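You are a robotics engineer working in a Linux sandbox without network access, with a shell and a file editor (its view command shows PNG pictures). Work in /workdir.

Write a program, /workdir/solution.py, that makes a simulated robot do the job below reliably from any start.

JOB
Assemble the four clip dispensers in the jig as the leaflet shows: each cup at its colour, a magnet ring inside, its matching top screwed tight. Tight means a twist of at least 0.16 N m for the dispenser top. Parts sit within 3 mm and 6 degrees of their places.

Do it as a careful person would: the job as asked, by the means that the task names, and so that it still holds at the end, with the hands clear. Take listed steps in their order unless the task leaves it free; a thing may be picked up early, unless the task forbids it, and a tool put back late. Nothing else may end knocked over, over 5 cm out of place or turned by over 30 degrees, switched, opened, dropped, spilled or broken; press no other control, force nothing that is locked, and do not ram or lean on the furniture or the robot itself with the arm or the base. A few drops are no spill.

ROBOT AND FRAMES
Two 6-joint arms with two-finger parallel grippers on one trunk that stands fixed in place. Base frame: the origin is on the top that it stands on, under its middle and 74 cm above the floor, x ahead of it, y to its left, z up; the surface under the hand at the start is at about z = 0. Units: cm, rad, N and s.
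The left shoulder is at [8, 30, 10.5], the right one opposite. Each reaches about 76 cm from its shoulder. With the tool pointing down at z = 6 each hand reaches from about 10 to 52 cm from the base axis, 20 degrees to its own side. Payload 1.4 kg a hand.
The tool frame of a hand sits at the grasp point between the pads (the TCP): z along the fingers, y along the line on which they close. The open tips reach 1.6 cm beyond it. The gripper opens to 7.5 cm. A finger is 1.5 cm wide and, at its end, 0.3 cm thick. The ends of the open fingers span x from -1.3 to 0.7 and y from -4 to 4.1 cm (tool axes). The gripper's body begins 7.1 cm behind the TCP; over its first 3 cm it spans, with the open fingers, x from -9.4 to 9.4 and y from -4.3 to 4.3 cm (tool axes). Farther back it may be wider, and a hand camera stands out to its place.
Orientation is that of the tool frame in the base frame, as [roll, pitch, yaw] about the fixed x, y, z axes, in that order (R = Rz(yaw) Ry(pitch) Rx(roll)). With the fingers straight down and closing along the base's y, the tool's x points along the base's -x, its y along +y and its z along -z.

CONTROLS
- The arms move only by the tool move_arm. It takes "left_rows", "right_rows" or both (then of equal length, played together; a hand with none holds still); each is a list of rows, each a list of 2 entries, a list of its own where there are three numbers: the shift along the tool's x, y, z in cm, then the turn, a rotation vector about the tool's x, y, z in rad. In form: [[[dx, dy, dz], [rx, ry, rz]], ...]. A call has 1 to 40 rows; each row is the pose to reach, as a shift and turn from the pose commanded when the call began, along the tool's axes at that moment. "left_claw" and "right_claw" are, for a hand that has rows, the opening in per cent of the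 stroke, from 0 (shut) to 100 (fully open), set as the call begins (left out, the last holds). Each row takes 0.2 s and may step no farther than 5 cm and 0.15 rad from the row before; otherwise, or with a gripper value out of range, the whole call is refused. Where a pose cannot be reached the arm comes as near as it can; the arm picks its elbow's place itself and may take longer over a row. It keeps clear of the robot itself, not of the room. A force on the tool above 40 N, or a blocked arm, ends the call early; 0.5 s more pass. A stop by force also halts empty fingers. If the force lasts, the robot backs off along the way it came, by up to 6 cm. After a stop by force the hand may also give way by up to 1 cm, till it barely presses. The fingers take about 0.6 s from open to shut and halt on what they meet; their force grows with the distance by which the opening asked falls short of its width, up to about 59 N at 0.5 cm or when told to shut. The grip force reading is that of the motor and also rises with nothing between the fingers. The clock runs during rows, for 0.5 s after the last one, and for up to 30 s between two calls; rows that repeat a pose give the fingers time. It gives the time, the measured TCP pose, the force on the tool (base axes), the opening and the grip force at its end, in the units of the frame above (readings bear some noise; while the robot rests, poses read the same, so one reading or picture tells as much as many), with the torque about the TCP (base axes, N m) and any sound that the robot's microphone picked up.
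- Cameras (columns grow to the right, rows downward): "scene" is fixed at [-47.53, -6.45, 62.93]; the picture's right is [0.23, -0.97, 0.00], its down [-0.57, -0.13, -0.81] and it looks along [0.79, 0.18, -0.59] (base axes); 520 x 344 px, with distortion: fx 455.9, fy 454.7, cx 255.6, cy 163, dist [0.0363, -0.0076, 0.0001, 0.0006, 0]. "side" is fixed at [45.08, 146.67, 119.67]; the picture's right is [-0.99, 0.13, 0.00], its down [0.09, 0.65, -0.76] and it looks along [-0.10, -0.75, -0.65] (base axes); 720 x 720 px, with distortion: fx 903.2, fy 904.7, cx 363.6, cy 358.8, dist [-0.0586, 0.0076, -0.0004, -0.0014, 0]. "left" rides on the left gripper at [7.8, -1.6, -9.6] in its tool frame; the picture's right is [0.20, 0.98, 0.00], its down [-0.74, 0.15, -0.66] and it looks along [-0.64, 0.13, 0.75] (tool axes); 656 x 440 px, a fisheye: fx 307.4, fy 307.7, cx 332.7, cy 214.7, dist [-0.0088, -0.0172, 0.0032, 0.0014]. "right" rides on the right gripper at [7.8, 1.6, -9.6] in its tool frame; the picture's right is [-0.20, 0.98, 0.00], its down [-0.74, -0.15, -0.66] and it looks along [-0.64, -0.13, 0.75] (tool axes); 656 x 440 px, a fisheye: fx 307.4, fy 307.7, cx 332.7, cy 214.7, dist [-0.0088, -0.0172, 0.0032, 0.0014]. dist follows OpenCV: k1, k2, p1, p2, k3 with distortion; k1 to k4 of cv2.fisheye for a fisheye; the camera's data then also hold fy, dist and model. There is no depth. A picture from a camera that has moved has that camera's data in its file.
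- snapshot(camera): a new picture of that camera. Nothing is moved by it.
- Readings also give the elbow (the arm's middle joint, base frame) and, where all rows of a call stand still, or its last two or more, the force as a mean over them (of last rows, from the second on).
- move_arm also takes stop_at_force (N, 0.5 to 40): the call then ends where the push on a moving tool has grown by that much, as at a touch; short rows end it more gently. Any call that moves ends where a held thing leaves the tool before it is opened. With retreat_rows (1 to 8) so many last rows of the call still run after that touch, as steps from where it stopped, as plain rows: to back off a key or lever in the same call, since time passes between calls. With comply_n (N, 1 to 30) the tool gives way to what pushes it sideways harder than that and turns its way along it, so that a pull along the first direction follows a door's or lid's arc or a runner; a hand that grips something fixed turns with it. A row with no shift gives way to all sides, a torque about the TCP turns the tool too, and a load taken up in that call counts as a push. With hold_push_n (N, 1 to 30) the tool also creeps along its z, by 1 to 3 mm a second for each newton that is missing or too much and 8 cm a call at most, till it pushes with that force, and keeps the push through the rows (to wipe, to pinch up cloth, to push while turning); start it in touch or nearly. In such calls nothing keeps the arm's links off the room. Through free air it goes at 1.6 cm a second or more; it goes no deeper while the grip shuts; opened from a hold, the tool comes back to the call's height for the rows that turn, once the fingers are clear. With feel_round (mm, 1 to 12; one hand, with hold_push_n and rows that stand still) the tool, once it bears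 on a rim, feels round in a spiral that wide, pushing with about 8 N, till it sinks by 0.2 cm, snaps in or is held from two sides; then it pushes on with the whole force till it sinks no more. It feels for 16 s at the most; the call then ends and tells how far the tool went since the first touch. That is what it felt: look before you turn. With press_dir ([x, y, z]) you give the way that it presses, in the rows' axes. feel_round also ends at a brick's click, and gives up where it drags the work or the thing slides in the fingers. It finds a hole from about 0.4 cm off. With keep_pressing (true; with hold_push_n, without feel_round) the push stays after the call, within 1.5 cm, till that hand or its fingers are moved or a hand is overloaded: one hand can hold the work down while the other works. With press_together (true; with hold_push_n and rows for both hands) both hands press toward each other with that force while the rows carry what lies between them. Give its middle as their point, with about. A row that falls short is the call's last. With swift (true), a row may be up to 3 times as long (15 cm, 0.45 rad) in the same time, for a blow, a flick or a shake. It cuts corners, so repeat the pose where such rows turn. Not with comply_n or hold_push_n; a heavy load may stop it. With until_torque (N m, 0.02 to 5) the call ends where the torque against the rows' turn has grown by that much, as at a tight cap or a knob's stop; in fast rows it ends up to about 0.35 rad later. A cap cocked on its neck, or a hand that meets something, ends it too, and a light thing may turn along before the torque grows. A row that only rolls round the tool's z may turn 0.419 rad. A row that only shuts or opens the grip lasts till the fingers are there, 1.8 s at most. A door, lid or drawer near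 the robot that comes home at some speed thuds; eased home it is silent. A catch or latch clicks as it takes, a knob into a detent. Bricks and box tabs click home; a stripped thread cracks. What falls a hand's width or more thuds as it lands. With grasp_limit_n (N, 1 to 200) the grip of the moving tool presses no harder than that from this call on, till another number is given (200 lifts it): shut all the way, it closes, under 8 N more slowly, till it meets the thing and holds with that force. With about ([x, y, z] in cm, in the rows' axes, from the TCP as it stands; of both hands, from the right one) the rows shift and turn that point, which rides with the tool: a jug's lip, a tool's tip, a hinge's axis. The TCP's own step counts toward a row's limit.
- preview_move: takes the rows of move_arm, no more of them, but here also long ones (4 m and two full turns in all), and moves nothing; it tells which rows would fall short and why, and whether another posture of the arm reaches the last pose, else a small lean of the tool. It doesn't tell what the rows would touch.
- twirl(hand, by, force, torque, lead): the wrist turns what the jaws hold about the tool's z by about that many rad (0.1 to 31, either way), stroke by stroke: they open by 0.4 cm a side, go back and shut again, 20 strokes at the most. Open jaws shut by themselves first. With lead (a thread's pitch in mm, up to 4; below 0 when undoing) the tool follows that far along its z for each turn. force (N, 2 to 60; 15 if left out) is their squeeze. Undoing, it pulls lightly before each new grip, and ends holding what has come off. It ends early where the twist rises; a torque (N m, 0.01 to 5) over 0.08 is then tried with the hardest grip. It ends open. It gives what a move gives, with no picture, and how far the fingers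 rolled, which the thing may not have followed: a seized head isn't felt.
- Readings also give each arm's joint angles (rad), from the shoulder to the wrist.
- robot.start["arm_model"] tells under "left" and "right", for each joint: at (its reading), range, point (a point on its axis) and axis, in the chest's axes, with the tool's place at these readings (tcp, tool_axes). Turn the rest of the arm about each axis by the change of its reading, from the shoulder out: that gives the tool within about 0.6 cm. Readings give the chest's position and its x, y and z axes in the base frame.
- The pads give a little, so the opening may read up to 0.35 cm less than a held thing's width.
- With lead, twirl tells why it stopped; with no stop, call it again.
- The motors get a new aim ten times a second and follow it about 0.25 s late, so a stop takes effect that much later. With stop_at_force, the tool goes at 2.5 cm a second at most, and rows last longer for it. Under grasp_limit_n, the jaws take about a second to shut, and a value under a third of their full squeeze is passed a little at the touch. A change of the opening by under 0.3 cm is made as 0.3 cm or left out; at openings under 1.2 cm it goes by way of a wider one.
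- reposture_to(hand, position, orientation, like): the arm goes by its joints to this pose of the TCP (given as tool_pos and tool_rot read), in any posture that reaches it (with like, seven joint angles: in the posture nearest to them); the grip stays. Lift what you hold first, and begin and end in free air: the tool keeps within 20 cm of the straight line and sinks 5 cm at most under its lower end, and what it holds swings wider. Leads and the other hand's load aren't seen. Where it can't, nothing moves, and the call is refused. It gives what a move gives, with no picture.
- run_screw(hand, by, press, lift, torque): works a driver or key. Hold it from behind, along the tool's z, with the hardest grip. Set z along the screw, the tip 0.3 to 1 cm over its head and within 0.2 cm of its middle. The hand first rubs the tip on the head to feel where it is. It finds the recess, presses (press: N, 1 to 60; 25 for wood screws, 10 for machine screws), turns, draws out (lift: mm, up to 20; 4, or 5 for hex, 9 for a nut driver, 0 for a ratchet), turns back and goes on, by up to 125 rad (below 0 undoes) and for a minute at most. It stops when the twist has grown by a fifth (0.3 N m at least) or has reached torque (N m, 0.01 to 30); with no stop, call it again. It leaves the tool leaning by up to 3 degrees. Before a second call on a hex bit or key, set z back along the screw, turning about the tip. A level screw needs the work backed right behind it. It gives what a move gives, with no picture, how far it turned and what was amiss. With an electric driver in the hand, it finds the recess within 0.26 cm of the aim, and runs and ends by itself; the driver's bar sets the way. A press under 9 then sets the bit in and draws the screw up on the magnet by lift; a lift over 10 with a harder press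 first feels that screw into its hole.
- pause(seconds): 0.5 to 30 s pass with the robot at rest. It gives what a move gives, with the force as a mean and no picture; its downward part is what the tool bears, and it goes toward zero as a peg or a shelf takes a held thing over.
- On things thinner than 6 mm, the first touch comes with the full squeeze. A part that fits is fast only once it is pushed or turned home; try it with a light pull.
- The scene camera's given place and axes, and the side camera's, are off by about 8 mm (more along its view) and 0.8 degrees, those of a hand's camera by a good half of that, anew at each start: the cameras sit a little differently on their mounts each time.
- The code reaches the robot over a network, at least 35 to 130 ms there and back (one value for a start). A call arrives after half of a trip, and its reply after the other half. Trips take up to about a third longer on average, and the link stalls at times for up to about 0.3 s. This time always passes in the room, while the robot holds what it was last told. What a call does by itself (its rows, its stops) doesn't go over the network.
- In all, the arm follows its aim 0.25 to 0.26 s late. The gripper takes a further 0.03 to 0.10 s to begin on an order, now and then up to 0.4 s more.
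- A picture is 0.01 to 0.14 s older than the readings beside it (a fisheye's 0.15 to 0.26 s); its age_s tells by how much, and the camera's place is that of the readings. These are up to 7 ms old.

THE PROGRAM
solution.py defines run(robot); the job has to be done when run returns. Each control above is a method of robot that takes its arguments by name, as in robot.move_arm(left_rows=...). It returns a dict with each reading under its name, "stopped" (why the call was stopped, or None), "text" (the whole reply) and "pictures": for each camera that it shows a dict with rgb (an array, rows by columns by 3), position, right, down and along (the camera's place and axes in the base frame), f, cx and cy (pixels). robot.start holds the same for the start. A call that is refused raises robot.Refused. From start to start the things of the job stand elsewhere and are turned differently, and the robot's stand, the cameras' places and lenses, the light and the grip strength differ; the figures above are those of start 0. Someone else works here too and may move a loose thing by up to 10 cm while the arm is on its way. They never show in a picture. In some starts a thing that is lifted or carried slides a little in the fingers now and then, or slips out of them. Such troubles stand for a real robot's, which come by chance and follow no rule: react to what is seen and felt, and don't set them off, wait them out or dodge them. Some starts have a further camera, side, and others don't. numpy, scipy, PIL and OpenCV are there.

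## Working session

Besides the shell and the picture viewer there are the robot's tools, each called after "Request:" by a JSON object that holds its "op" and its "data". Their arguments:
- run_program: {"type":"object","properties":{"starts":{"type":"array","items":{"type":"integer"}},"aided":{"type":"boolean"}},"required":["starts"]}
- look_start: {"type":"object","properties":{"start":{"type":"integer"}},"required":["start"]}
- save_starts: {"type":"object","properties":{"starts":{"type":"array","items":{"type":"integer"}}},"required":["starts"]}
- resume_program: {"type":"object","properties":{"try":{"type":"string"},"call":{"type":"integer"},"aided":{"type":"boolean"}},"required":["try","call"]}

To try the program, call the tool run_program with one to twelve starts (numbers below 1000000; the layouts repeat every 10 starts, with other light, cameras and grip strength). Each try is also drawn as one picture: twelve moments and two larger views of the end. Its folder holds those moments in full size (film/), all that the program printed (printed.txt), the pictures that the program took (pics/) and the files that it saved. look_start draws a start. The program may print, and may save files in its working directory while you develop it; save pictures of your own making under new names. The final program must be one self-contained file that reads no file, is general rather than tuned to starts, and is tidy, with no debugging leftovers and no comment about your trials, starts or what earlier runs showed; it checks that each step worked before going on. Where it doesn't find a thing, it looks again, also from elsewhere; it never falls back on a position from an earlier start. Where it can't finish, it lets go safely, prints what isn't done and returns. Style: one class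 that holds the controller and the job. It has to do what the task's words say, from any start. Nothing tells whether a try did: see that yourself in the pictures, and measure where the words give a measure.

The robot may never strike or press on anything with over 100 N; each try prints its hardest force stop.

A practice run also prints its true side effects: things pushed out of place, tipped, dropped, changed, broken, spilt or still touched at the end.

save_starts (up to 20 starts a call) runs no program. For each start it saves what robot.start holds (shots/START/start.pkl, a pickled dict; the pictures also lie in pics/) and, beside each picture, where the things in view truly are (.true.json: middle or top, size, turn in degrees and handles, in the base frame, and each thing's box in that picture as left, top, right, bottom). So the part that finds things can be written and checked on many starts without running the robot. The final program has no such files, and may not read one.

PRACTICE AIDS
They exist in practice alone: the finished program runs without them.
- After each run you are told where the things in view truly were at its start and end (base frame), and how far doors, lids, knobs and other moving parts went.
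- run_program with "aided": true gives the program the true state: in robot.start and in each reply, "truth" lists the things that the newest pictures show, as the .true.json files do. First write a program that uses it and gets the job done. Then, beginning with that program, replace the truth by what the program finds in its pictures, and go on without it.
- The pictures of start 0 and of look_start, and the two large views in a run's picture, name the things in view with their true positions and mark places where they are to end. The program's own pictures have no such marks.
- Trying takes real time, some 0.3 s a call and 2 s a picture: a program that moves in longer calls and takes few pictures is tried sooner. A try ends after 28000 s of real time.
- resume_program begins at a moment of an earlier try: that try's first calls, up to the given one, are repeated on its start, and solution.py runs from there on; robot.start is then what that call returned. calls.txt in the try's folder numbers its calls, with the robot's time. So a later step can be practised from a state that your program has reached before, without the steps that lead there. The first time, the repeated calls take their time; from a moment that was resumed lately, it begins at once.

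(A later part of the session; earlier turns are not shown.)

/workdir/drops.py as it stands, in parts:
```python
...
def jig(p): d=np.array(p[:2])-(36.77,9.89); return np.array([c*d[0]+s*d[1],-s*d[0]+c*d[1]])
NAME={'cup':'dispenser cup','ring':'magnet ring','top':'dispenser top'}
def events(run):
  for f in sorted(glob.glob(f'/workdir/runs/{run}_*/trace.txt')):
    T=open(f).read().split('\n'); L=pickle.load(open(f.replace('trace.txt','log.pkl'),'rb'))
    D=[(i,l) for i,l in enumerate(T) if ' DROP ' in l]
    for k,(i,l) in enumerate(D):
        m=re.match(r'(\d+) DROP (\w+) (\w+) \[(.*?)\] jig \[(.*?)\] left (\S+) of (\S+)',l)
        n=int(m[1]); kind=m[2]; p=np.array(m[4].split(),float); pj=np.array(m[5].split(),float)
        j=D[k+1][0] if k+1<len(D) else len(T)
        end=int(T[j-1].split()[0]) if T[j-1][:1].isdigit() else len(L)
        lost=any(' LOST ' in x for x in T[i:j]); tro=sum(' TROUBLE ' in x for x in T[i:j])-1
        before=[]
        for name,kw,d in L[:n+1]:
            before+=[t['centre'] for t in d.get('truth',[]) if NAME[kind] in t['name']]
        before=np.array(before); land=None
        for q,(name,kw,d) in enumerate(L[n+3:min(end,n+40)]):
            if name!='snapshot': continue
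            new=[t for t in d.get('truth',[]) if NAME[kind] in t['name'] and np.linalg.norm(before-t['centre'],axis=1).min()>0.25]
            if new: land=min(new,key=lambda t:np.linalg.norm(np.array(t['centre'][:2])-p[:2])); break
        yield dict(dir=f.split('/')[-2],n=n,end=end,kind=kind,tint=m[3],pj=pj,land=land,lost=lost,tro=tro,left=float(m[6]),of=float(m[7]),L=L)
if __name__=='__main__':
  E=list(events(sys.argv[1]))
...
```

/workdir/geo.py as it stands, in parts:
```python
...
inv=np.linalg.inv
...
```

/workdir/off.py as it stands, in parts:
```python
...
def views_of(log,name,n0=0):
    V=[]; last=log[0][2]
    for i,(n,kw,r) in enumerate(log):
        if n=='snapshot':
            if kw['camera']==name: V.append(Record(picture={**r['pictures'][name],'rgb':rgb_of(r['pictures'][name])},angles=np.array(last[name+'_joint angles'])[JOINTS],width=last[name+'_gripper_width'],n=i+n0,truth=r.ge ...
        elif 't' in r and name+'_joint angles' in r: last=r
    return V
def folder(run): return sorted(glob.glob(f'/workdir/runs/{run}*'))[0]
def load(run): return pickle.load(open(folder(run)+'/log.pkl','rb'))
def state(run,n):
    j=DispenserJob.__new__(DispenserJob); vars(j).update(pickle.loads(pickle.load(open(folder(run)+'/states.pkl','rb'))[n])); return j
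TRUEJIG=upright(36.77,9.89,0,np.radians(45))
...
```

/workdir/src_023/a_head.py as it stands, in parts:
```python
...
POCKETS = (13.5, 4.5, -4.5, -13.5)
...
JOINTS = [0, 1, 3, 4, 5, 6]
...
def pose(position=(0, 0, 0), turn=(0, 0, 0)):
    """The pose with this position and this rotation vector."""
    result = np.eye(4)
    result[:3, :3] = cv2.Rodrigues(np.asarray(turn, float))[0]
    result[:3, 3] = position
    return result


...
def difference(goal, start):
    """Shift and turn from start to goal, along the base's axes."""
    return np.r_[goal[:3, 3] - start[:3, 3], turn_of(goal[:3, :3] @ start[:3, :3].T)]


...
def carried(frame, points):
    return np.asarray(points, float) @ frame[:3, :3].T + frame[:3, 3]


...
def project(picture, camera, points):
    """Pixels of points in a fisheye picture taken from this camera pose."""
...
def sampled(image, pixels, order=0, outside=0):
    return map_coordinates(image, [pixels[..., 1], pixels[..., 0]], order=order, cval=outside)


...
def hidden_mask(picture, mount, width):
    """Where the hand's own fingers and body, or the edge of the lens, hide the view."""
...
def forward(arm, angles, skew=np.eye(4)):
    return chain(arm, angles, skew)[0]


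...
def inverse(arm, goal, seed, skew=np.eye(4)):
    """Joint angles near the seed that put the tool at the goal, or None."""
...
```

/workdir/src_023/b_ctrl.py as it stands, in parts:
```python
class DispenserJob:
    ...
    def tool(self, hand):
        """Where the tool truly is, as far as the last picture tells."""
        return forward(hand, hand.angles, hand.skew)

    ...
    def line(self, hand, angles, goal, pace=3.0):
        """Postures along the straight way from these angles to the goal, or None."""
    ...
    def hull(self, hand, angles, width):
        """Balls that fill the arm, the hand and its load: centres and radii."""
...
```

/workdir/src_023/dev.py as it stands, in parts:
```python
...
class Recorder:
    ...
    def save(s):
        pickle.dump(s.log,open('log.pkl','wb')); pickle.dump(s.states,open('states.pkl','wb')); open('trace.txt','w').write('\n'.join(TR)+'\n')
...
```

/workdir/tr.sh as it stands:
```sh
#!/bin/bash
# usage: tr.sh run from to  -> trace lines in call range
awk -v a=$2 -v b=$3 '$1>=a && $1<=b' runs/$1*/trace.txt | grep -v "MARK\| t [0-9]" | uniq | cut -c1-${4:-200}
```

View /workdir/runs/024_start115/film.png

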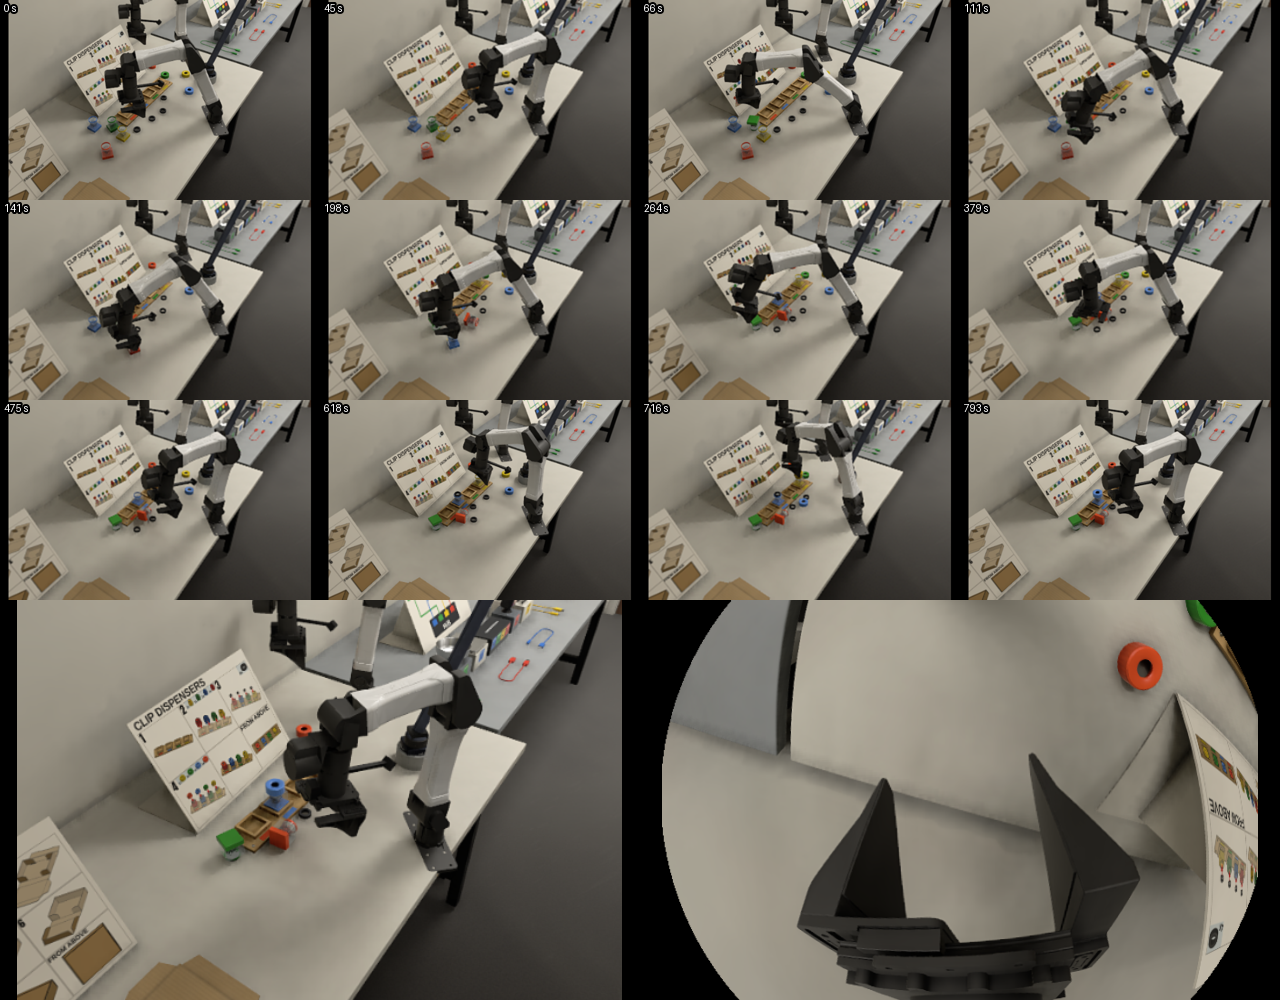

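```bash
cd /workdir && cat show.py | head -30; ./tr.sh 024_start114 250 285 170 | grep -v "TRUTH\|  load [0-9]" | head -40; echo; ./tr.sh 024_start111 303 414 150 | grep "PICK\|TROUBLE\|new\|STOP" | cut -c1-130 | head -24
```

```text
# usage: show.py run out cols scale n1 n2 ... [crop x0 y0 x1 y1]
from off import *
a=sys.argv; run=a[1]; cols=int(a[2]); sc=float(a[3]); rest=a[4:]; box=(0,0,656,440)
if 'crop' in rest: k=rest.index('crop'); box=tuple(map(int,rest[k+1:])); rest=rest[:k]
log=load(run); n0=0
if 'n0' in log[0][1]: n0=log[0][1]['n0']
ims=[]
for n in map(int,rest):
    p=list(log[n-n0][2]['pictures'].values())[0]; im=rgb_of(p)[box[1]:box[3],box[0]:box[2]]
    im=cv2.resize(im,None,fx=sc,fy=sc,interpolation=cv2.INTER_CUBIC if sc>1 else cv2.INTER_AREA); cv2.putText(im,str(n),(4,16),0,0.55,(255,255,255),1); ims.append(im)
while len(ims)%cols: ims.append(ims[0]*0)
save('v/a.png',np.vstack([np.hstack(ims[i:i+cols]) for i in range(0,len(ims),cols)]))
250   look 116/0.98 rb52/1.00 rb41/0.95 rb40/1.00 [-0.02  0.04 -0.02  0.01  0.17 -0.14]
250  at grasp [ 0.1  -0.06 -0.05  0.11 -0.31  0.15]
251  closed 3.02 36.30
253   look 116/1.00 rb50/1.00 rb42/0.95 cg30/0.65 [ 0.03 -0.03 -0.03 -0.04 -0.03  0.01]
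253      held [-0.07  0.05  1.97] true-est [ 0.02 -0.05  0.06] tilt 0
253 OVER ring black 0.00
253 travel left [39.95 13.72 10.84] 27 short -0.19 zmax 10.72
254 DROP ring black [39.5  13.84  8.91] jig [4.21 0.74 8.91] left 0.64 of 18.56
257 TROUBLE test drop
260   look 155/1.00 rb52/0.98 cy49/0.82 cr23/0.61 [-0.13 -0.11 -0.08  0.38  0.2  -0.08]
260 PICK left ring black [36.24 26.67] yaw -6.31 tilt 6.88 room 1.31 cost 0.00
260 travel left [35.44 26.76  6.89] 14 short -0.36 zmax 10.85
262   look 135/1.00 rb55/1.00 rb30/1.00 cb29/0.50 [ 0.17  0.27  0.16 -0.38 -0.63  0.23]
264   look 109/1.00 rb53/1.00 rb15/1.00 cb27/0.49 [ 0.01  0.    0.   -0.01  0.14  0.01]
264  line_up 0 miss [ 0.07 -0.04 -0.02 -0.03 -0.33 -0.19] h 0.82 rest tilt 0.24 [ 0.    1.64  0.   -0.18 -0.17 -0.18]
266   look 107/0.99 rb53/1.00 cb24/0.49 [-0.02 -0.02 -0.04  0.02  0.06 -0.07]
266  at grasp [ 0.04 -0.04 -0.17 -0.02 -0.09 -0.18]
267  closed 3.02 36.50
269   look 103/0.98 cb30/0.53 [ 0.04  0.02  0.03 -0.06 -0.11  0.1 ]
269      held [-0.01  0.06  2.12] true-est [-0.02  0.02 -0.02] tilt 0
269 OVER ring black 0.00
269 travel left [40.04 13.68 11.  ] 28 short -0.19 zmax 10.82
271   look 154/1.00 rb44/0.96 cy50/0.83 cr20/0.53 [-0.27 -0.26 -0.09  0.55  0.15 -0.32]
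271      held [-0.01  0.06  2.12] true-est [-0.09  0.02  0.02] tilt 1
271  line_up 0 miss [ 0.18  0.32 -0.   -2.13 -2.89  0.42] h 2.28 rest tilt 3.98 [ 0.    3.67  0.   -0.06  1.34  0.29]
273   look 147/1.00 rb41/0.98 cy50/0.83 cr22/0.58 [-0.01  0.08  0.02  0.05  0.1  -0.  ]
273      held [-0.01  0.06  2.12] true-est [-0.    0.02  0.03] tilt 1
273 TROUBLE the ring has slid in the fingers
277   look 155/1.00 rb51/0.96 cy50/0.83 cr20/0.53 [ 0.03 -0.02 -0.04  0.03  0.06  0.05]
277      held [-0.01  0.06  2.12] true-est [-0.1   0.08  0.08] tilt 1
277 OVER ring black 0.00
277 travel left [39.99 13.69 11.  ] 4 short -0.20 zmax 11.62
279   look 154/1.00 rb50/0.96 cy49/0.82 cr22/0.58 [ 0.01  0.    0.   -0.03 -0.06  0.01]
279      held [-0.01  0.05  2.12] true-est [-0.04  0.06  0.04] tilt 0
279  line_up 0 miss [ 0.07 -0.04 -0.   -1.87 -3.52  0.01] h 2.27 rest tilt 3.77 [ 0.    3.63  0.   -0.2  -0.    0.01]
281   look 145/1.00 rb40/0.98 cy49/0.84 cr21/0.55 [-0.01  0.09  0.04 -0.02 -0.06  0.08]
281      held [-0.01  0.05  2.12] true-est [-0.05  0.01  0.02] tilt 1
281 TROUBLE the ring has slid in the fingers
285   look 155/1.00 rb51/0.96 cy49/0.82 cr20/0.53 [ 0.04 -0.03 -0.04  0.06  0.17  0.02]
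285      held [-0.02  0.06  2.11] true-est [-0.05  0.06  0.01] tilt 1

306 TROUBLE test drop
309 PICK left ring black [33.66 16.86] yaw -40.42 tilt 6.88 room 1.17 cost 0.26
330 PICK left ring black [30.01 20.39] yaw -21.83 tilt 6.88 room 1.32 cost 0.00
364   new ring black [29.53 11.4 ] -0.00 28 0.60 []
364 PICK left ring black [29.53 11.4 ] yaw -38.35 tilt 6.88 room 0.19 cost 4.02
367 TROUBLE the ring is no longer where it was
376   new ring black [29.49 11.31] -0.00 34 0.63 []
376 PICK left ring black [29.49 11.31] yaw -38.52 tilt 6.88 room 0.17 cost 5.12
378 TROUBLE the ring is no longer where it was
387   new ring black [29.47 11.32] -0.00 32 0.59 []
387 PICK left ring black [29.47 11.32] yaw -38.53 tilt 6.88 room 0.19 cost 6.04
389 TROUBLE the ring is no longer where it was
398   new ring black [29.47 11.32] -0.00 35 0.65 []
398 PICK right ring black [29.47 11.32] yaw -44.61 tilt 6.88 room 0.46 cost 6.37
400 STOP stopped in row 11 (right hand): the arm was blocked; the commanded pose is now the measured one | t: 706.9 left_tool_pos:
400 TROUBLE the right arm was stopped: stopped in row 11 (right hand): the arm was blocked; the commanded pose is now the measured
400 PICK left ring black [29.47 11.32] yaw -38.53 tilt 6.88 room 0.19 cost 7.03
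402 TROUBLE the ring is no longer where it was
411   new ring black [29.48 11.32] -0.00 34 0.63 []
411 PICK right ring black [29.48 11.32] yaw 135.39 tilt 6.88 room 0.37 cost 6.49
413 STOP None | t: 739.4 left_tool_pos: [27.75, 36.2, 16.09] left_tool_rot: [3.114, 0.047, -2.976] left_wrist_force: [-0.7, 0.3, -
413 TROUBLE the right arm was stopped: out of reach
413 PICK right ring black [29.48 11.32] yaw 135.39 tilt 21.77 room 0.47 cost 7.48
414 STOP None | t: 741.9 left_tool_pos: [27.76, 36.2, 16.09] left_tool_rot: [3.114, 0.047, -2.976] left_wrist_force: [-0.3, 0.1, 0
```

```bash
cd /workdir && ./tr.sh 024_start111 396 402 170 | grep -v TRUTH; python3 - <<'EOF'
import pickle,numpy as np,re
L=pickle.load(open('runs/024_start111/log.pkl','rb'))
for n in range(396,403):
    name,kw,d=L[n]
    if 'right_tool_pos' in d: print(n,name,d['t'],d['right_tool_pos'],d['right_wrist_force'],np.round(np.degrees(d['right_joint angles']),0),d['right_elbow'],'L',d['left_tool_pos'],np.round(np.degrees(d['left_joint angles']),0),d.get('stopped'))
    else: print(n,name,d['text'][:150])
print(L[399][2]['text'][-500:])
EOF
sed -n 396,403p runs/024_start111/calls.txt | cut -c1-200
```

```text
396   look 203/0.95 cr21/0.55 cb21/0.55 rb18/1.00 [-0.06 -0.07 -0.06 -0.44  0.48 -0.21]
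396 travel left [23.63  9.96 13.  ] 28 short -4.25 zmax 13.27
398   look 164/0.98 tg16/0.94 cy60/0.97 [ 0.11 -0.04 -0.04  1.1  -0.87  0.26]
398   new ring black [29.47 11.32] -0.00 35 0.65 []
398 PICK right ring black [29.47 11.32] yaw -44.61 tilt 6.88 room 0.46 cost 6.37
398 travel left [28. 36. 16.] 17 short -4.28 zmax 16.17
399 travel right [28.9  11.88  6.9 ] 58 short -0.60 zmax 15.45
400 STOP stopped in row 11 (right hand): the arm was blocked; the commanded pose is now the measured one | t: 706.9 left_tool_pos: [27.69, 36.11, 15.99] left_tool_rot: [3
400 TROUBLE the right arm was stopped: stopped in row 11 (right hand): the arm was blocked; the commanded pose is now the measured one
400 PICK left ring black [29.47 11.32] yaw -38.53 tilt 6.88 room 0.19 cost 7.03
400 travel left [28.84 11.82  6.9 ] 20 short -1.79 zmax 15.88
402   look 203/0.97 tg64/0.96 tb17/0.89 cy37/0.84 [ 0.01  0.2   0.07 -0.44  0.39 -0.37]
402 TROUBLE the ring is no longer where it was
396 snapshot taken
397 move_arm 697.4 [23.41, -36.3, 15.51] [0.7, -0.4, -0.1] [-18.  -6.   0. 104.  85.  91.  -5.] [5.2, -29.7, 36.69] L [23.67, 10.22, 12.98] [42.  6.  0. 97. 80. 93. 54.] None
398 snapshot taken
399 move_arm 703.9 [23.41, -36.3, 15.5] [0.5, 1.0, 0.5] [-18.  -6.   0. 104.  85.  91.  -5.] [5.2, -29.7, 36.69] L [27.67, 36.12, 15.98] [-14.  -3.   0.  99.  81.  92.  -4.] None
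400 move_arm 706.9 [26.97, -37.17, 16.3] [0.5, -1.3, 0.8] [-17.   5.   0.  92.  89.  91.  -3.] [10.01, -31.2, 36.81] L [27.69, 36.11, 15.99] [-14.  -3.   0.  99.  81.  92.  -4.] stopped in row 11 (right hand): the arm was blocked; the commanded pose is now the measured one
401 move_arm 713.5 [26.89, -37.14, 16.35] [1.5, -0.1, 1.3] [-17.   5.   0.  93.  89.  91.  -3.] [9.9, -31.2, 36.8] L [28.61, 11.89, 6.81] [ 39.  11.   0. 105.  60.  91.  -1.] None
402 snapshot taken

left_elbow: [6.79, 30.22, 36.91]
right_tool_pos: [23.41, -36.3, 15.5]
right_tool_rot: [-3.126, -0.058, 2.914]
right_wrist_force: [0.5, 1.0, 0.5]
right_ft_torque: [-0.01, 0.0, -0.02]
right_gripper_width: 7.5
right_gripper_force: 0.0
right_joint angles: [-0.309, -0.108, 0.0, 1.822, 1.485, 1.592, -0.082]
right_elbow: [5.2, -29.7, 36.69]
left joints allow a turn about the tool's z of: [2.094, -2.269]
chest position: [-0.0, 0.01, 10.49]
chest axes: [[1.0, 0.0, 0.0], [0.0, 1.0, 0.0], [0.0, 0.0, 1.0]]
396 690.1 s snapshot
397 697.4 s move_arm
398 697.5 s snapshot
399 703.9 s move_arm
400 706.9 s move_arm
401 713.5 s move_arm
402 713.6 s snapshot
403 714.8 s reposture_to
```

```bash
cd /workdir && sed -n 1,45p off.py; cat > t50.py <<'EOF'
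from off import *
run='024_start111'; L=load(run); j=state(run,398); h=j.right
print(np.degrees(h.limits).T, np.degrees(h.aim))
kw=L[400][1]; a=h.aim
for k,r in enumerate(kw['right_rows'][:16]):
    g=h.command@pose(r[0],r[1]); a=inverse(h,g,a); print(k+1,g[:3,3],np.degrees(a).round(1))
print(L[400][2]['text'][:120], L[400][2].get('sound'))
EOF
python3 t50.py; grep -h "blocked" runs/*/trace.txt | cut -c1-100 | grep STOP
```

```text
import pickle, sys, time, glob, numpy as np, cv2
exec(''.join(open('/workdir/src/'+f).read() for f in ('a_head.py','b_ctrl.py','c_job.py','dev.py')))
from geo import save
class Fake:
    def __init__(s,start): s.start=start
def rgb_of(p): return p['rgb'] if p['rgb'].ndim==3 else cv2.imdecode(p['rgb'],1)
def views_of(log,name,n0=0):
    V=[]; last=log[0][2]
    for i,(n,kw,r) in enumerate(log):
        if n=='snapshot':
            if kw['camera']==name: V.append(Record(picture={**r['pictures'][name],'rgb':rgb_of(r['pictures'][name])},angles=np.array(last[name+'_joint angles'])[JOINTS],width=last[name+'_gripper_width'],n=i+n0,truth=r.get('truth')))
        elif 't' in r and name+'_joint angles' in r: last=r
    return V
def folder(run): return sorted(glob.glob(f'/workdir/runs/{run}*'))[0]
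def load(run): return pickle.load(open(folder(run)+'/log.pkl','rb'))
def state(run,n):
    j=DispenserJob.__new__(DispenserJob); vars(j).update(pickle.loads(pickle.load(open(folder(run)+'/states.pkl','rb'))[n])); return j
TRUEJIG=upright(36.77,9.89,0,np.radians(45))
def draw_fit(v,camera,body,box,sc=5,gam=0.7):
    x0,y0,x1,y1=box; im=v.picture['rgb'][y0:y1,x0:x1].astype(float); im=np.clip((im/255.)**gam*255,0,255)
    im[v.hidden[y0:y1,x0:x1]>0]*=0.7; im=cv2.resize(im.astype(np.uint8),None,fx=sc,fy=sc,interpolation=cv2.INTER_CUBIC)
    o=body.outline; toward=(inv(body.pose)@camera)[:3,3]-o.points; a_,b_=(toward*o.sides).sum(1),(toward*o.faces).sum(1); sil=(a_*b_<0)&(abs(a_*b_)>=o.depth*(toward[:,:2]**2).sum(1))
    e=find_edges(v,camera,body.pose,o,2.5)
    for a in project(v.picture,camera,carried(body.pose,o.points[sil])): cv2.circle(im,tuple(((a-(x0,y0)+.5)*sc).astype(int)),2,(0,255,255),-1)
    for b in e.pixels: cv2.circle(im,tuple(((b-(x0,y0)+.5)*sc).astype(int)),2,(255,0,255),-1)
    return im
class Replay:
    def __init__(s,run,n):
        s.log=load(run); s.n0=s.log[0][1].get('n0',0); s.n=n; s.start=s.log[0][2]; s.truth=None; REC[0]=s; TR.clear(); s.Refused=ValueError
    def __getattr__(s,name):
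        def call(**kw):
            s.n+=1
            if s.n-s.n0>=len(s.log): raise EOFError('end')
            nm,_,r=s.log[s.n-s.n0]
            if nm!=name: raise EOFError(f'diverged at {s.n}: {name} vs {nm}')
            if nm=='snapshot': r={**r,'pictures':{k:{**p,'rgb':rgb_of(p)} for k,p in r['pictures'].items()}}; s.truth=r.get('truth')
            return r
        return call
def replay(run,n):
    j=fresh(state(run,n)); j.robot=Replay(run,n); return j
[[-148.  -88.    2.  -88.    2. -118.]
 [ 173.  118.  175.   88.  178.  118.]] [-18.04  -6.07 104.23  85.03  90.99  -4.88]
1 [ 24.43 -36.62  15.54] [-17.7  -4.7 102.7  84.4  91.2  -4.7]
2 [ 25.38 -36.92  15.53] [-17.7  -2.6 100.7  84.2  91.2  -4.7]
3 [ 26.77 -37.36  15.51] [-17.7   0.6  97.6  84.1  91.2  -4.7]
4 [ 27.81 -37.68  15.6 ] [-17.7   4.1  94.   85.4  91.2  -4.7]
5 [ 29.26 -37.9   15.58] [-17.2   7.3  90.6  85.7  91.2  -4. ]
6 [ 30.21 -38.19  15.56] [-17.2   9.5  88.1  86.   91.2  -4. ]
7 [ 30.55 -38.29  15.56] [-17.2  10.3  87.1  86.2  91.2  -4. ]
8 [ 29.9  -37.97  14.92] [-17.   10.2  89.1  86.1  91.2  -3.6]
9 [ 30.25 -37.91  15.54] [-16.3   8.1  89.4  84.7  92.   -2.6]
10 [ 30.35 -37.31  15.46] [-15.2   7.9  89.8  84.4  92.1  -1. ]
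11 [ 30.47 -36.49  15.35] [-13.6   7.5  90.5  84.   92.2   1.3]
12 [ 30.59 -35.45  15.21] [-11.7   7.1  91.2  83.6  92.4   4.2]
13 [ 30.7  -34.2   15.05] [-9.3  6.5 92.2 83.  92.5  7.6]
14 [ 30.76 -32.78  14.85] [-6.6  5.9 93.2 82.4 92.8 11.6]
15 [ 30.76 -31.2   14.64] [-3.6  5.2 94.4 81.7 93.  16. ]
16 [ 30.68 -29.48  14.4 ] [-0.2  4.5 95.6 81.  93.3 20.9]
t: 706.9
left_tool_pos: [27.69, 36.11, 15.99]
left_tool_rot: [3.108, 0.042, -2.977]
left_wrist_force: [-0.5, 0.1, -0.2]
 None
400 STOP stopped in row 11 (right hand): the arm was blocked; the commanded pose is now the measured
```

```bash
cd /workdir && ls runs/024_start111/film | head -20; ls shots/1/pics shots/11/pics; python3 - <<'EOF'
import pickle,numpy as np
L=pickle.load(open('runs/024_start111/log.pkl','rb'))
for n,(name,kw,d) in enumerate(L):
    if 'right_rows' in kw and name=='move_arm' or kw.get('hand')=='right': print(n,name,len(kw.get('right_rows',[])),d['right_tool_pos'],d['right_wrist_force'],np.round(np.degrees(d['right_joint angles']),0),str(d.get('stopped'))[:50], d['text'][d['text'].find('out of reach'):][:150] if 'out of reach' in d['text'] else '')
EOF
```

```text
00_0s.png
01_46s.png
02_82s.png
03_142s.png
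04_211s.png
05_299s.png
06_399s.png
07_518s.png
08_680s.png
09_809s.png
10_920s.png
11_1027s.png
shots/1/pics:
000_left.json
000_left.png
000_left.true.json
000_right.json
000_right.png
000_right.true.json
000_scene.json
000_scene.png
000_scene.true.json
000_side.json
000_side.png
000_side.true.json

shots/11/pics:
000_left.json
000_left.png
000_left.true.json
000_right.json
000_right.png
000_right.true.json
000_scene.json
000_scene.png
000_scene.true.json
000_side.json
000_side.png
000_side.true.json
2 reposture_to 0 [30.48, -29.4, 12.7] [0.4, 0.1, -0.7] [  1.   4.   0. 100.  76.  89.   1.] None 
12 move_arm 10 [25.09, -35.93, 15.09] [0.9, 0.1, 0.5] [-16.  -6.   0. 104.  81.  90.  -5.] None 
13 move_arm 14 [23.91, -23.83, 15.13] [0.2, -0.4, -0.4] [ 17.  -8.   0. 106.  82.  89.   6.] None 
15 move_arm 17 [15.11, -11.96, 16.02] [-0.3, 0.2, 0.1] [ 64.  -5.   0. 102.  84.  90.  -5.] None 
17 move_arm 16 [19.96, -2.01, 16.01] [-0.2, -0.7, 0.0] [60. 13.  0. 82. 81. 93. 37.] None 
19 move_arm 24 [23.72, -36.39, 15.26] [-0.4, -0.2, -0.1] [-17.  -5.   0. 104.  85.  92.  -4.] None 
363 move_arm 25 [20.33, 2.63, 15.87] [-0.4, -1.8, -0.8] [63. 23.  0. 68. 86. 96. 54.] None 
365 move_arm 25 [23.43, -36.34, 15.57] [0.8, 0.7, 0.6] [-18.  -6.   0. 104.  85.  91.  -5.] None 
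400 move_arm 40 [26.97, -37.17, 16.3] [0.5, -1.3, 0.8] [-17.   5.   0.  92.  89.  91.  -3.] stopped in row 11 (right hand): the arm was blocke 
413 move_arm 40 [26.8, -37.12, 16.3] [1.3, -0.9, 0.8] [-17.   4.   0.  93.  89.  91.  -3.] None out of reach, approached as far as the arm can: row 1 (row 1: joint 4 at its end (1 is at the shoulder); short by 0.1 cm and 0.07 rad)
right joints al
414 move_arm 40 [26.79, -37.12, 16.3] [1.2, -0.4, 1.5] [-17.   4.   0.  93.  89.  91.  -3.] None out of reach, approached as far as the arm can: row 1 (row 1: joint 4 at its end (1 is at the shoulder); short by 0.2 cm and 0.07 rad)
right joints al
472 move_arm 22 [26.67, -37.1, 16.29] [0.2, -0.5, 0.2] [-17.   4.   0.  93.  89.  91.  -3.] None out of reach, approached as far as the arm can: row 1 (row 1: joint 4 at its end (1 is at the shoulder); short by 0.4 cm and 0.07 rad)
right joints al
499 move_arm 24 [26.67, -37.11, 16.31] [1.2, 0.9, 0.5] [-17.   4.   0.  93.  89.  91.  -3.] None out of reach, approached as far as the arm can: row 1 (row 1: joint 4 at its end (1 is at the shoulder); short by 0.4 cm and 0.07 rad)
right joints al
500 move_arm 25 [26.67, -37.11, 16.31] [0.8, 0.1, -0.3] [-17.   4.   0.  93.  89.  91.  -3.] None out of reach, approached as far as the arm can: row 1 (row 1: joint 4 at its end (1 is at the shoulder); short by 0.5 cm and 0.07 rad)
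right joints al
501 move_arm 31 [26.67, -37.11, 16.31] [-0.6, 0.7, -0.2] [-17.   4.   0.  93.  89.  91.  -3.] None out of reach, approached as far as the arm can: row 1 (row 1: joint 4 at its end (1 is at the shoulder); short by 0.3 cm and 0.07 rad)
right joints al
502 move_arm 25 [26.67, -37.11, 16.31] [-0.5, 0.2, -0.1] [-17.   4.   0.  93.  89.  91.  -3.] None out of reach, approached as far as the arm can: row 1 (row 1: joint 4 at its end (1 is at the shoulder); short by 0.3 cm and 0.07 rad)
right joints al
503 move_arm 21 [26.67, -37.11, 16.32] [0.2, 0.4, 0.1] [-17.   4.   0.  93.  89.  91.  -3.] None out of reach, approached as far as the arm can: row 1 (row 1: joint 4 at its end (1 is at the shoulder); short by 0.4 cm and 0.07 rad)
right joints al
504 move_arm 24 [26.67, -37.11, 16.32] [-0.5, 0.2, -0.6] [-17.   4.   0.  93.  89.  91.  -3.] None out of reach, approached as far as the arm can: row 1 (row 1: joint 4 at its end (1 is at the shoulder); short by 0.4 cm and 0.07 rad)
right joints al
508 move_arm 25 [26.67, -37.11, 16.32] [0.9, -0.7, 0.0] [-17.   4.   0.  93.  89.  91.  -3.] None out of reach, approached as far as the arm can: row 1 (row 1: joint 4 at its end (1 is at the shoulder); short by 0.4 cm and 0.07 rad)
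right joints al
512 move_arm 14 [26.67, -37.11, 16.32] [0.6, 0.7, -0.4] [-17.   4.   0.  93.  89.  91.  -3.] None out of reach, approached as far as the arm can: row 1 (row 1: joint 4 at its end (1 is at the shoulder); short by 0.5 cm and 0.07 rad)
right joints al
535 move_arm 24 [26.67, -37.12, 16.33] [0.3, 1.4, 0.7] [-17.   4.   0.  93.  89.  91.  -3.] None out of reach, approached as far as the arm can: row 1 (row 1: joint 4 at its end (1 is at the shoulder); short by 0.3 cm and 0.07 rad)
right joints al
536 move_arm 25 [26.67, -37.12, 16.33] [-0.7, 0.0, -0.5] [-17.   4.   0.  93.  89.  91.  -3.] None out of reach, approached as far as the arm can: row 1 (row 1: joint 4 at its end (1 is at the shoulder); short by 0.4 cm and 0.07 rad)
right joints al
537 move_arm 31 [26.66, -37.1, 16.34] [0.1, 0.1, 0.4] [-17.   4.   0.  93.  89.  91.  -3.] None out of reach, approached as far as the arm can: row 1 (row 1: joint 4 at its end (1 is at the shoulder); short by 0.3 cm and 0.07 rad)
right joints al
538 move_arm 25 [26.66, -37.1, 16.34] [-0.3, -0.9, -0.6] [-17.   4.   0.  93.  89.  91.  -3.] None out of reach, approached as far as the arm can: row 1 (row 1: joint 4 at its end (1 is at the shoulder); short by 0.3 cm and 0.07 rad)
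right joints al
539 move_arm 21 [26.66, -37.1, 16.34] [0.8, -0.3, 0.2] [-17.   4.   0.  93.  89.  91.  -3.] None out of reach, approached as far as the arm can: row 1 (row 1: joint 4 at its end (1 is at the shoulder); short by 0.4 cm and 0.07 rad)
right joints al
540 move_arm 24 [26.66, -37.1, 16.34] [0.1, -0.4, -0.1] [-17.   4.   0.  93.  89.  91.  -3.] None out of reach, approached as far as the arm can: row 1 (row 1: joint 4 at its end (1 is at the shoulder); short by 0.4 cm and 0.07 rad)
right joints al
544 move_arm 25 [26.66, -37.1, 16.34] [-0.3, 0.6, 0.0] [-17.   4.   0.  93.  89.  91.  -3.] None out of reach, approached as far as the arm can: row 1 (row 1: joint 4 at its end (1 is at the shoulder); short by 0.4 cm and 0.07 rad)
right joints al
548 move_arm 14 [26.66, -37.1, 16.34] [0.5, 0.7, 0.1] [-17.   4.   0.  93.  89.  91.  -3.] None out of reach, approached as far as the arm can: row 1 (row 1: joint 4 at its end (1 is at the shoulder); short by 0.5 cm and 0.07 rad)
right joints al
```

```bash
cd /workdir && python3 - <<'EOF'
import cv2,numpy as np
a=cv2.imread('shots/1/pics/000_side.png')[0:330,200:720]; b=cv2.imread('shots/1/pics/000_scene.png'); c=cv2.imread('runs/024_start111/film/09_809s.png'); print(c.shape)
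a=cv2.resize(a,None,fx=1.2,fy=1.2,interpolation=cv2.INTER_CUBIC); c=cv2.resize(c,(624,int(c.shape[0]*624/c.shape[1])))
b=cv2.resize(b,(624,413))
W=np.zeros((max(a.shape[0],b.shape[0])+c.shape[0],1248,3),np.uint8); W[:a.shape[0],:624]=a; W[:b.shape[0],624:]=b; W[413:413+c.shape[0],:624]=c
d=cv2.resize(cv2.imread('shots/1/pics/000_right.png'),(624,int(440*624/656))); W[413:413+min(d.shape[0],c.shape[0]),624:]=d[:c.shape[0]]
cv2.imwrite('v/a.png',W)
EOF
```

```text
(400, 640, 3)
```

View /workdir/v/a.png

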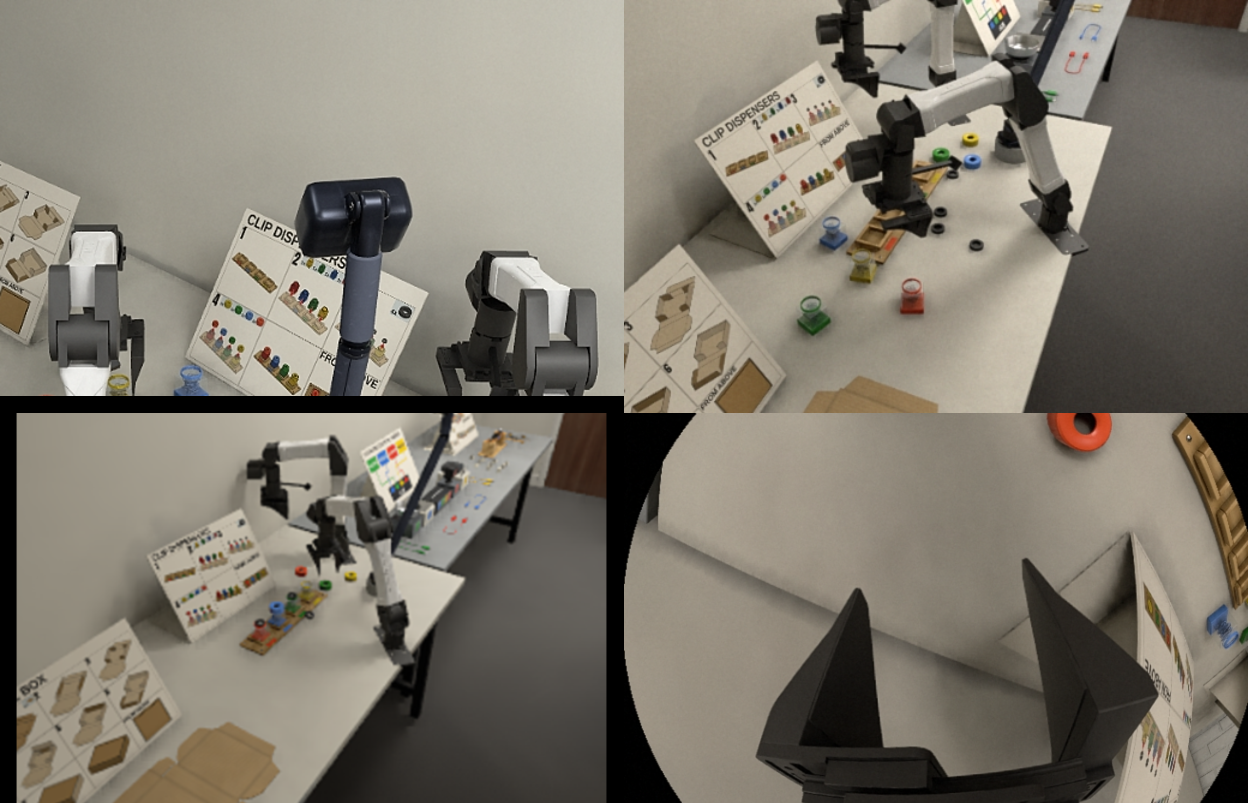

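```bash
cd /workdir && cat > t51.py <<'EOF'
from off import *
import json
def wall(view,tool,mount):
    cam=tool@mount; g=cv2.GaussianBlur(view.picture['rgb'].astype(np.float32).mean(2),(0,0),1.0); hid=hidden_mask(view.picture,mount,7.5); best=[]
    for th in np.radians(np.arange(41,49.1,0.5)):
        u=np.array([np.cos(th),np.sin(th),0]); n=np.array([np.sin(th),-np.cos(th),0])
        for d in np.arange(44,62,0.25):
            base=np.array([np.sin(np.pi/4),-np.cos(np.pi/4),0])*d
            P=base+np.outer(np.arange(-12,14,0.5),u); s=[]
            px=[project(view.picture,cam,P+n*k) for k in (0,-1.5,1.5)]
            ok=np.all([sampled(hid,p,outside=1)==0 for p in px],axis=0)
            if ok.sum()>14: v=[sampled(g,p,1)[ok] for p in px]; best.append((np.median((v[1]+v[2])/2-v[0]),d,np.degrees(th),ok.sum()))
    return max(best)
for s in range(100,110):
    run=f'023_start{s}'; L=load(run); st=pickle.load(open(folder(run)+'/states.pkl','rb')); j=state(run,min(st)); h=j.right
    T=TRUEJIG@inv(j.jig.pose); V=views_of(L,'right'); v=V[0]
    v0=Record(picture=L[0][2]['pictures']['right'],angles=np.array(L[0][2]['right_joint angles'])[JOINTS])
    n=np.array([1,-1,0])/2**.5
    out=[wall(x,T@forward(h,x.angles,h.skew),h.mount) for x in (v0,v)]
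    pts,r=j.hull(h,v0.angles,7.5); p1,r1=j.hull(h,h.angles,7.5)
    print(s,np.round(out[0],1),np.round(out[1],1),'start',(carried(T,pts)@n+r).max().round(1),'rest',(carried(T,p1)@n+r1).max().round(1),'board',(carried(T@j.board,[(-21,19.5,0),(21,19.5,0)])@n).round(1))
EOF
python3 t51.py
```

```text
100 [28.1 58.5 45.5 41. ] [27.4 58.2 47.  32. ] start 52.7 rest 26.4 board [56.4 54.5]
101 [27.8 58.5 43.  41. ] [25.1 58.5 45.5 32. ] start 52.7 rest 26.4 board [54.6 51.6]
102 [30.  58.2 45.  40. ] [26.7 58.5 44.5 28. ] start 53.6 rest 27.5 board [44.5 48.7]
103 [38.5 58.2 44.  43. ] [28.9 58.5 42.  28. ] start 53.5 rest 26.5 board [55.6 41.2]
104 [34.8 57.8 44.5 42. ] [26.5 58.2 43.  31. ] start 53.2 rest 27.1 board [55.3 52.1]
105 [21.5 58.8 44.5 42. ] [21.1 58.5 46.  31. ] start 52.9 rest 26.7 board [47.4 50.4]
106 [24.6 58.5 45.  45. ] [20.1 58.5 45.  31. ] start 53.2 rest 26.9 board [55.6 45. ]
107 [34.  58.2 45.  42. ] [25.6 58.2 44.5 31. ] start 53.3 rest 27.0 board [54.9 50.4]
108 [25.3 58.5 44.5 39. ] [23.9 58.5 43.5 28. ] start 52.6 rest 26.3 board [46.5 55.8]
109 [28.4 57.8 44.5 42. ] [27.4 58.  45.5 33. ] start 52.0 rest 25.5 board [48.1 46. ]
```

```bash
cd /workdir && cat > t52.py <<'EOF'
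from off import *
run='024_start111'; L=load(run); j=state(run,398); h=j.right; T=TRUEJIG@inv(j.jig.pose); n=np.array([1,-1,0])/2**.5
print(difference(T,np.eye(4))*DEG)
for k in (399,400,413):
    a=np.array(L[k][2]['right_joint angles'])[JOINTS]; pts,r=j.hull(h,a,7.5); d=carried(T,pts)@n+r; i=np.argsort(-d)[:3]
    print(k,d[i],carried(T,pts)[i].round(0).tolist(),(T@forward(h,a,h.skew))[:3,3],difference(forward(h,a,h.skew),forward(h,a))*DEG)
for s in (111,):
    V=views_of(L,'right'); print([v.n for v in V])
import json; print(json.load(open('shots/1/pics/000_right.true.json')).__repr__()[:300])
EOF
python3 t52.py; python3 - <<'EOF'
import cv2,numpy as np
a=cv2.imread('/workdir/runs/024_start111/film/09_809s.png')[20:150,210:400]; b=cv2.imread('/workdir/shots/1/pics/000_scene.png')[0:200,130:400]
a=cv2.resize(a,None,fx=3.2,fy=3.2,interpolation=cv2.INTER_CUBIC); b=cv2.resize(b,(int(270*a.shape[0]/200),a.shape[0]),interpolation=cv2.INTER_CUBIC)
cv2.imwrite('/workdir/v/a.png',np.clip((np.hstack([a,b])/255.)**0.65*255,0,255).astype(np.uint8))
EOF
```

```text
[-0.74 -0.21  0.    0.    0.   -0.59]
399 [54.21 52.36 52.18] [[31.0, -39.0, 32.0], [31.0, -41.0, 24.0], [30.0, -44.0, 22.0]] [ 23.83 -36.38  14.98] [ 1.52  0.39 -0.47  0.03 -3.35  1.68]
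400 [58.2  55.94 55.63] [[36.0, -40.0, 32.0], [35.0, -42.0, 24.0], [34.0, -45.0, 22.0]] [ 27.33 -37.27  15.74] [ 1.49  0.41 -0.54  0.14 -3.37  1.62]
413 [58.03 55.78 55.47] [[36.0, -40.0, 32.0], [34.0, -42.0, 24.0], [34.0, -45.0, 22.0]] [ 27.16 -37.21  15.76] [ 1.49  0.41 -0.54  0.14 -3.37  1.62]
[14, 16, 18, 364]
{'time_s': 0.0, 'things': [{'name': 'dispenser cup', 'centre': [45.2, 40.4, 2.9], 'size': [4.6, 4.6, 5.8], 'yaw': -113.0, 'tilt': 0, 'foot_top_z': [0.0, 5.8]}, {'name': 'magnet ring', 'centre': [25.8, 29.9, 0.5], 'size': [3.2, 3.2, 1.0], 'yaw': -57.0, 'tilt': 0, 'foot_top_z': [0.0, 1.0]}, {'name': '
```

View /workdir/v/a.png

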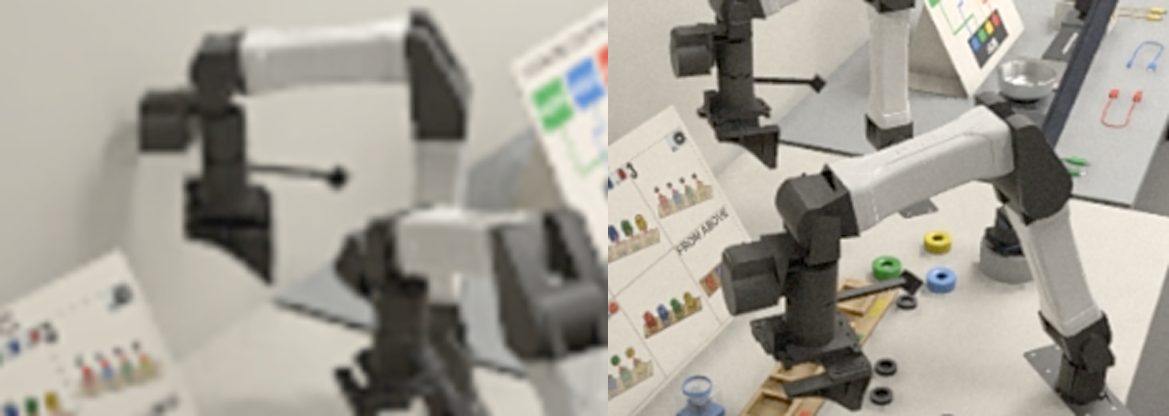

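```bash
cd /workdir && python3 - <<'EOF'
import cv2,numpy as np,json
c,s=np.cos(np.pi/4),np.sin(np.pi/4)
ims=[]
for k in (1,2,4,7,9,13):
  for cam in ('scene','side'):
    try: J=json.load(open(f'shots/{k}/pics/000_{cam}.json'))
    except: continue
    im=cv2.imread(f'shots/{k}/pics/000_{cam}.png')
    # top-down warp in jig frame
    X,Y=np.meshgrid(np.arange(-50,90,0.33),np.arange(45,-45,-0.33)); P=np.dstack([36.77+c*X-s*Y,9.89+s*X+c*Y,0*X])
    R=np.array([J['right'],J['down'],J['along']]); q=(P-J['position'])@R.T
    x,y=q[...,0]/q[...,2],q[...,1]/q[...,2]; d=J['dist']; r2=x*x+y*y; f=1+d[0]*r2+d[1]*r2**2
    ims.append(cv2.remap(im,(J['cx']+J['f']*x*f).astype(np.float32),(J['cy']+J['fy']*y*f).astype(np.float32),cv2.INTER_LINEAR))
    for gx in range(-40,90,20): cv2.putText(ims[-1],str(gx),(int((gx+50)/.33)-6,12),0,.35,(0,0,255),1); cv2.line(ims[-1],(int((gx+50)/.33),14),(int((gx+50)/.33),273),(0,0,255),1)
    for gy in (-40,-20,0,20): cv2.putText(ims[-1],str(gy),(0,int((45-gy)/.33)),0,.35,(0,0,255),1); cv2.line(ims[-1],(20,int((45-gy)/.33)),(424,int((45-gy)/.33)),(0,0,255),1)
ims=ims[:6]; cv2.imwrite('v/a.png',np.vstack([np.hstack(ims[:3]),np.hstack(ims[3:6])]))
EOF
```

```text
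(no output)
```

View /workdir/v/a.png

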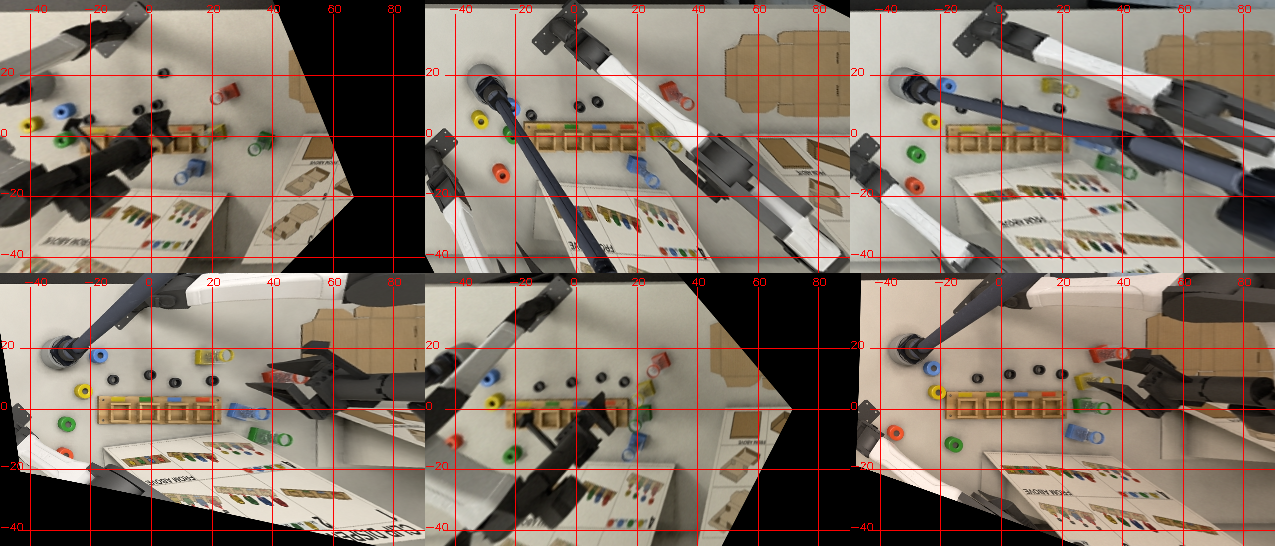

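```bash
cd /workdir
cat > strays.py <<'EOF'
# collect left-camera views (with job state) that show a part in an odd pose
from off import *
NAME={'cup':'dispenser cup','ring':'magnet ring','top':'dispenser top'}
HALF={'cup':2.9,'ring':.5,'top':1.0}
def cases(run):
    out=[]
    for d in sorted(glob.glob(f'/workdir/runs/{run}_*')):
        r=d.split('/')[-1]; L=load(r); S=sorted(pickle.load(open(d+'/states.pkl','rb'))); seen={}
        for v in views_of(L,'left'):
            if not v.truth or v.n<S[0] or v.width<7: continue
            for t in v.truth:
                for k in NAME:
                    if NAME[k] in t['name']:
                        c=np.array(t['centre']); q=(inv(TRUEJIG)@np.r_[c,1])[:3]
                        inpocket=abs(q[1])<.3 and min(abs(q[0]-x) for x in POCKETS)<.3 and t['tilt']<4
                        if (t['tilt']>4 or c[2]>HALF[k]+.3) and not inpocket and not (k=='ring' and t['tilt']>175):
                            seen.setdefault((k,round(c[0]),round(c[1])),[]).append((r,v.n,max(s for s in S if s<=v.n),k,t))
        out+=list(seen.values())
    return out
if __name__=='__main__':
    C=cases('024'); pickle.dump(C,open('v/cases.pkl','wb'))
    ims=[]
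    for c in C:
        r,n,s,k,t=c[0]; L=load(r); V={v.n:v for v in views_of(L,'left')}; best=None
        for r,n,s,k,t in c:
            j=state(r,s); h=j.left; cam=forward(h,V[n].angles,h.trusted)@h.mount; P=carried(j.jig.pose@inv(TRUEJIG),t['centre']); px=project(V[n].picture,cam,P)
            sc=norm(P-cam[:3,3])+norm(px-(330,150))/12
            if 55<px[0]<600 and 55<px[1]<270 and (best is None or sc<best[0]): best=(sc,n,px)
        if best:
            x,y=best[2].astype(int); im=cv2.resize(V[best[1]].picture['rgb'][y-55:y+55,x-55:x+55],None,fx=1.6,fy=1.6,interpolation=cv2.INTER_CUBIC)
            cv2.putText(im,f"{r[-3:]}/{best[1]} {k} t{t['tilt']}",(2,12),0,.42,(255,255,255),1); ims.append(im)
    print(len(C),len(ims))
    while len(ims)%7: ims.append(ims[0]*0)
    save('v/a.png',np.vstack([np.hstack(ims[i:i+7]) for i in range(0,len(ims),7)]))
EOF
python3 strays.py; ./tr.sh 024_start119 356 372 150 | grep -v "TRUTH\|  load [0-9]\|look" | tail -12
```

```text
16 14
361 travel left [33.88  6.36 11.36] 28 short -0.20 zmax 13.36
363      held [0.02 0.04 2.07] true-est [ 0.07  0.02 -0.  ] tilt 0
363  line_up 0 miss [ 0.19  0.89 -0.02 -3.02 -3.52  1.13] h 2.60 rest tilt 6.29 [0.   4.23 0.   1.07 2.84 0.65]
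365      held [0.02 0.02 2.07] true-est [ 0.07  0.02 -0.07] tilt 2
365  line_up 1 miss [0.01 0.19 0.   0.49 0.58 0.4 ] h 0.66 rest tilt 0.74 [0.   1.08 0.   0.29 0.6  0.29]
367      held [0.01 0.03 2.07] true-est [ 0.18  0.02 -0.07] tilt 1
367  line_up 2 miss [ 0.12  0.01 -0.   -0.15  0.24  0.22] h 0.67 rest tilt 0.64 [ 0.    1.1   0.   -0.2   0.32  0.16]
369      held [0.02 0.04 2.07] true-est [ 0.08  0.06 -0.05] tilt 1
369  line_up 3 miss [-0.08 -0.04  0.   -0.81  0.38 -0.45] h 0.65 rest tilt 0.63 [ 0.    1.08  0.    0.04 -0.36 -0.4 ]
371      held [0.02 0.03 2.07] true-est [ 0.13  0.05 -0.05] tilt 1
371  load at [34.17  6.37  6.75] 1.07 [-1.3, 1.4, 6.8]
371 TROUBLE the top rests on the cup's rim
```

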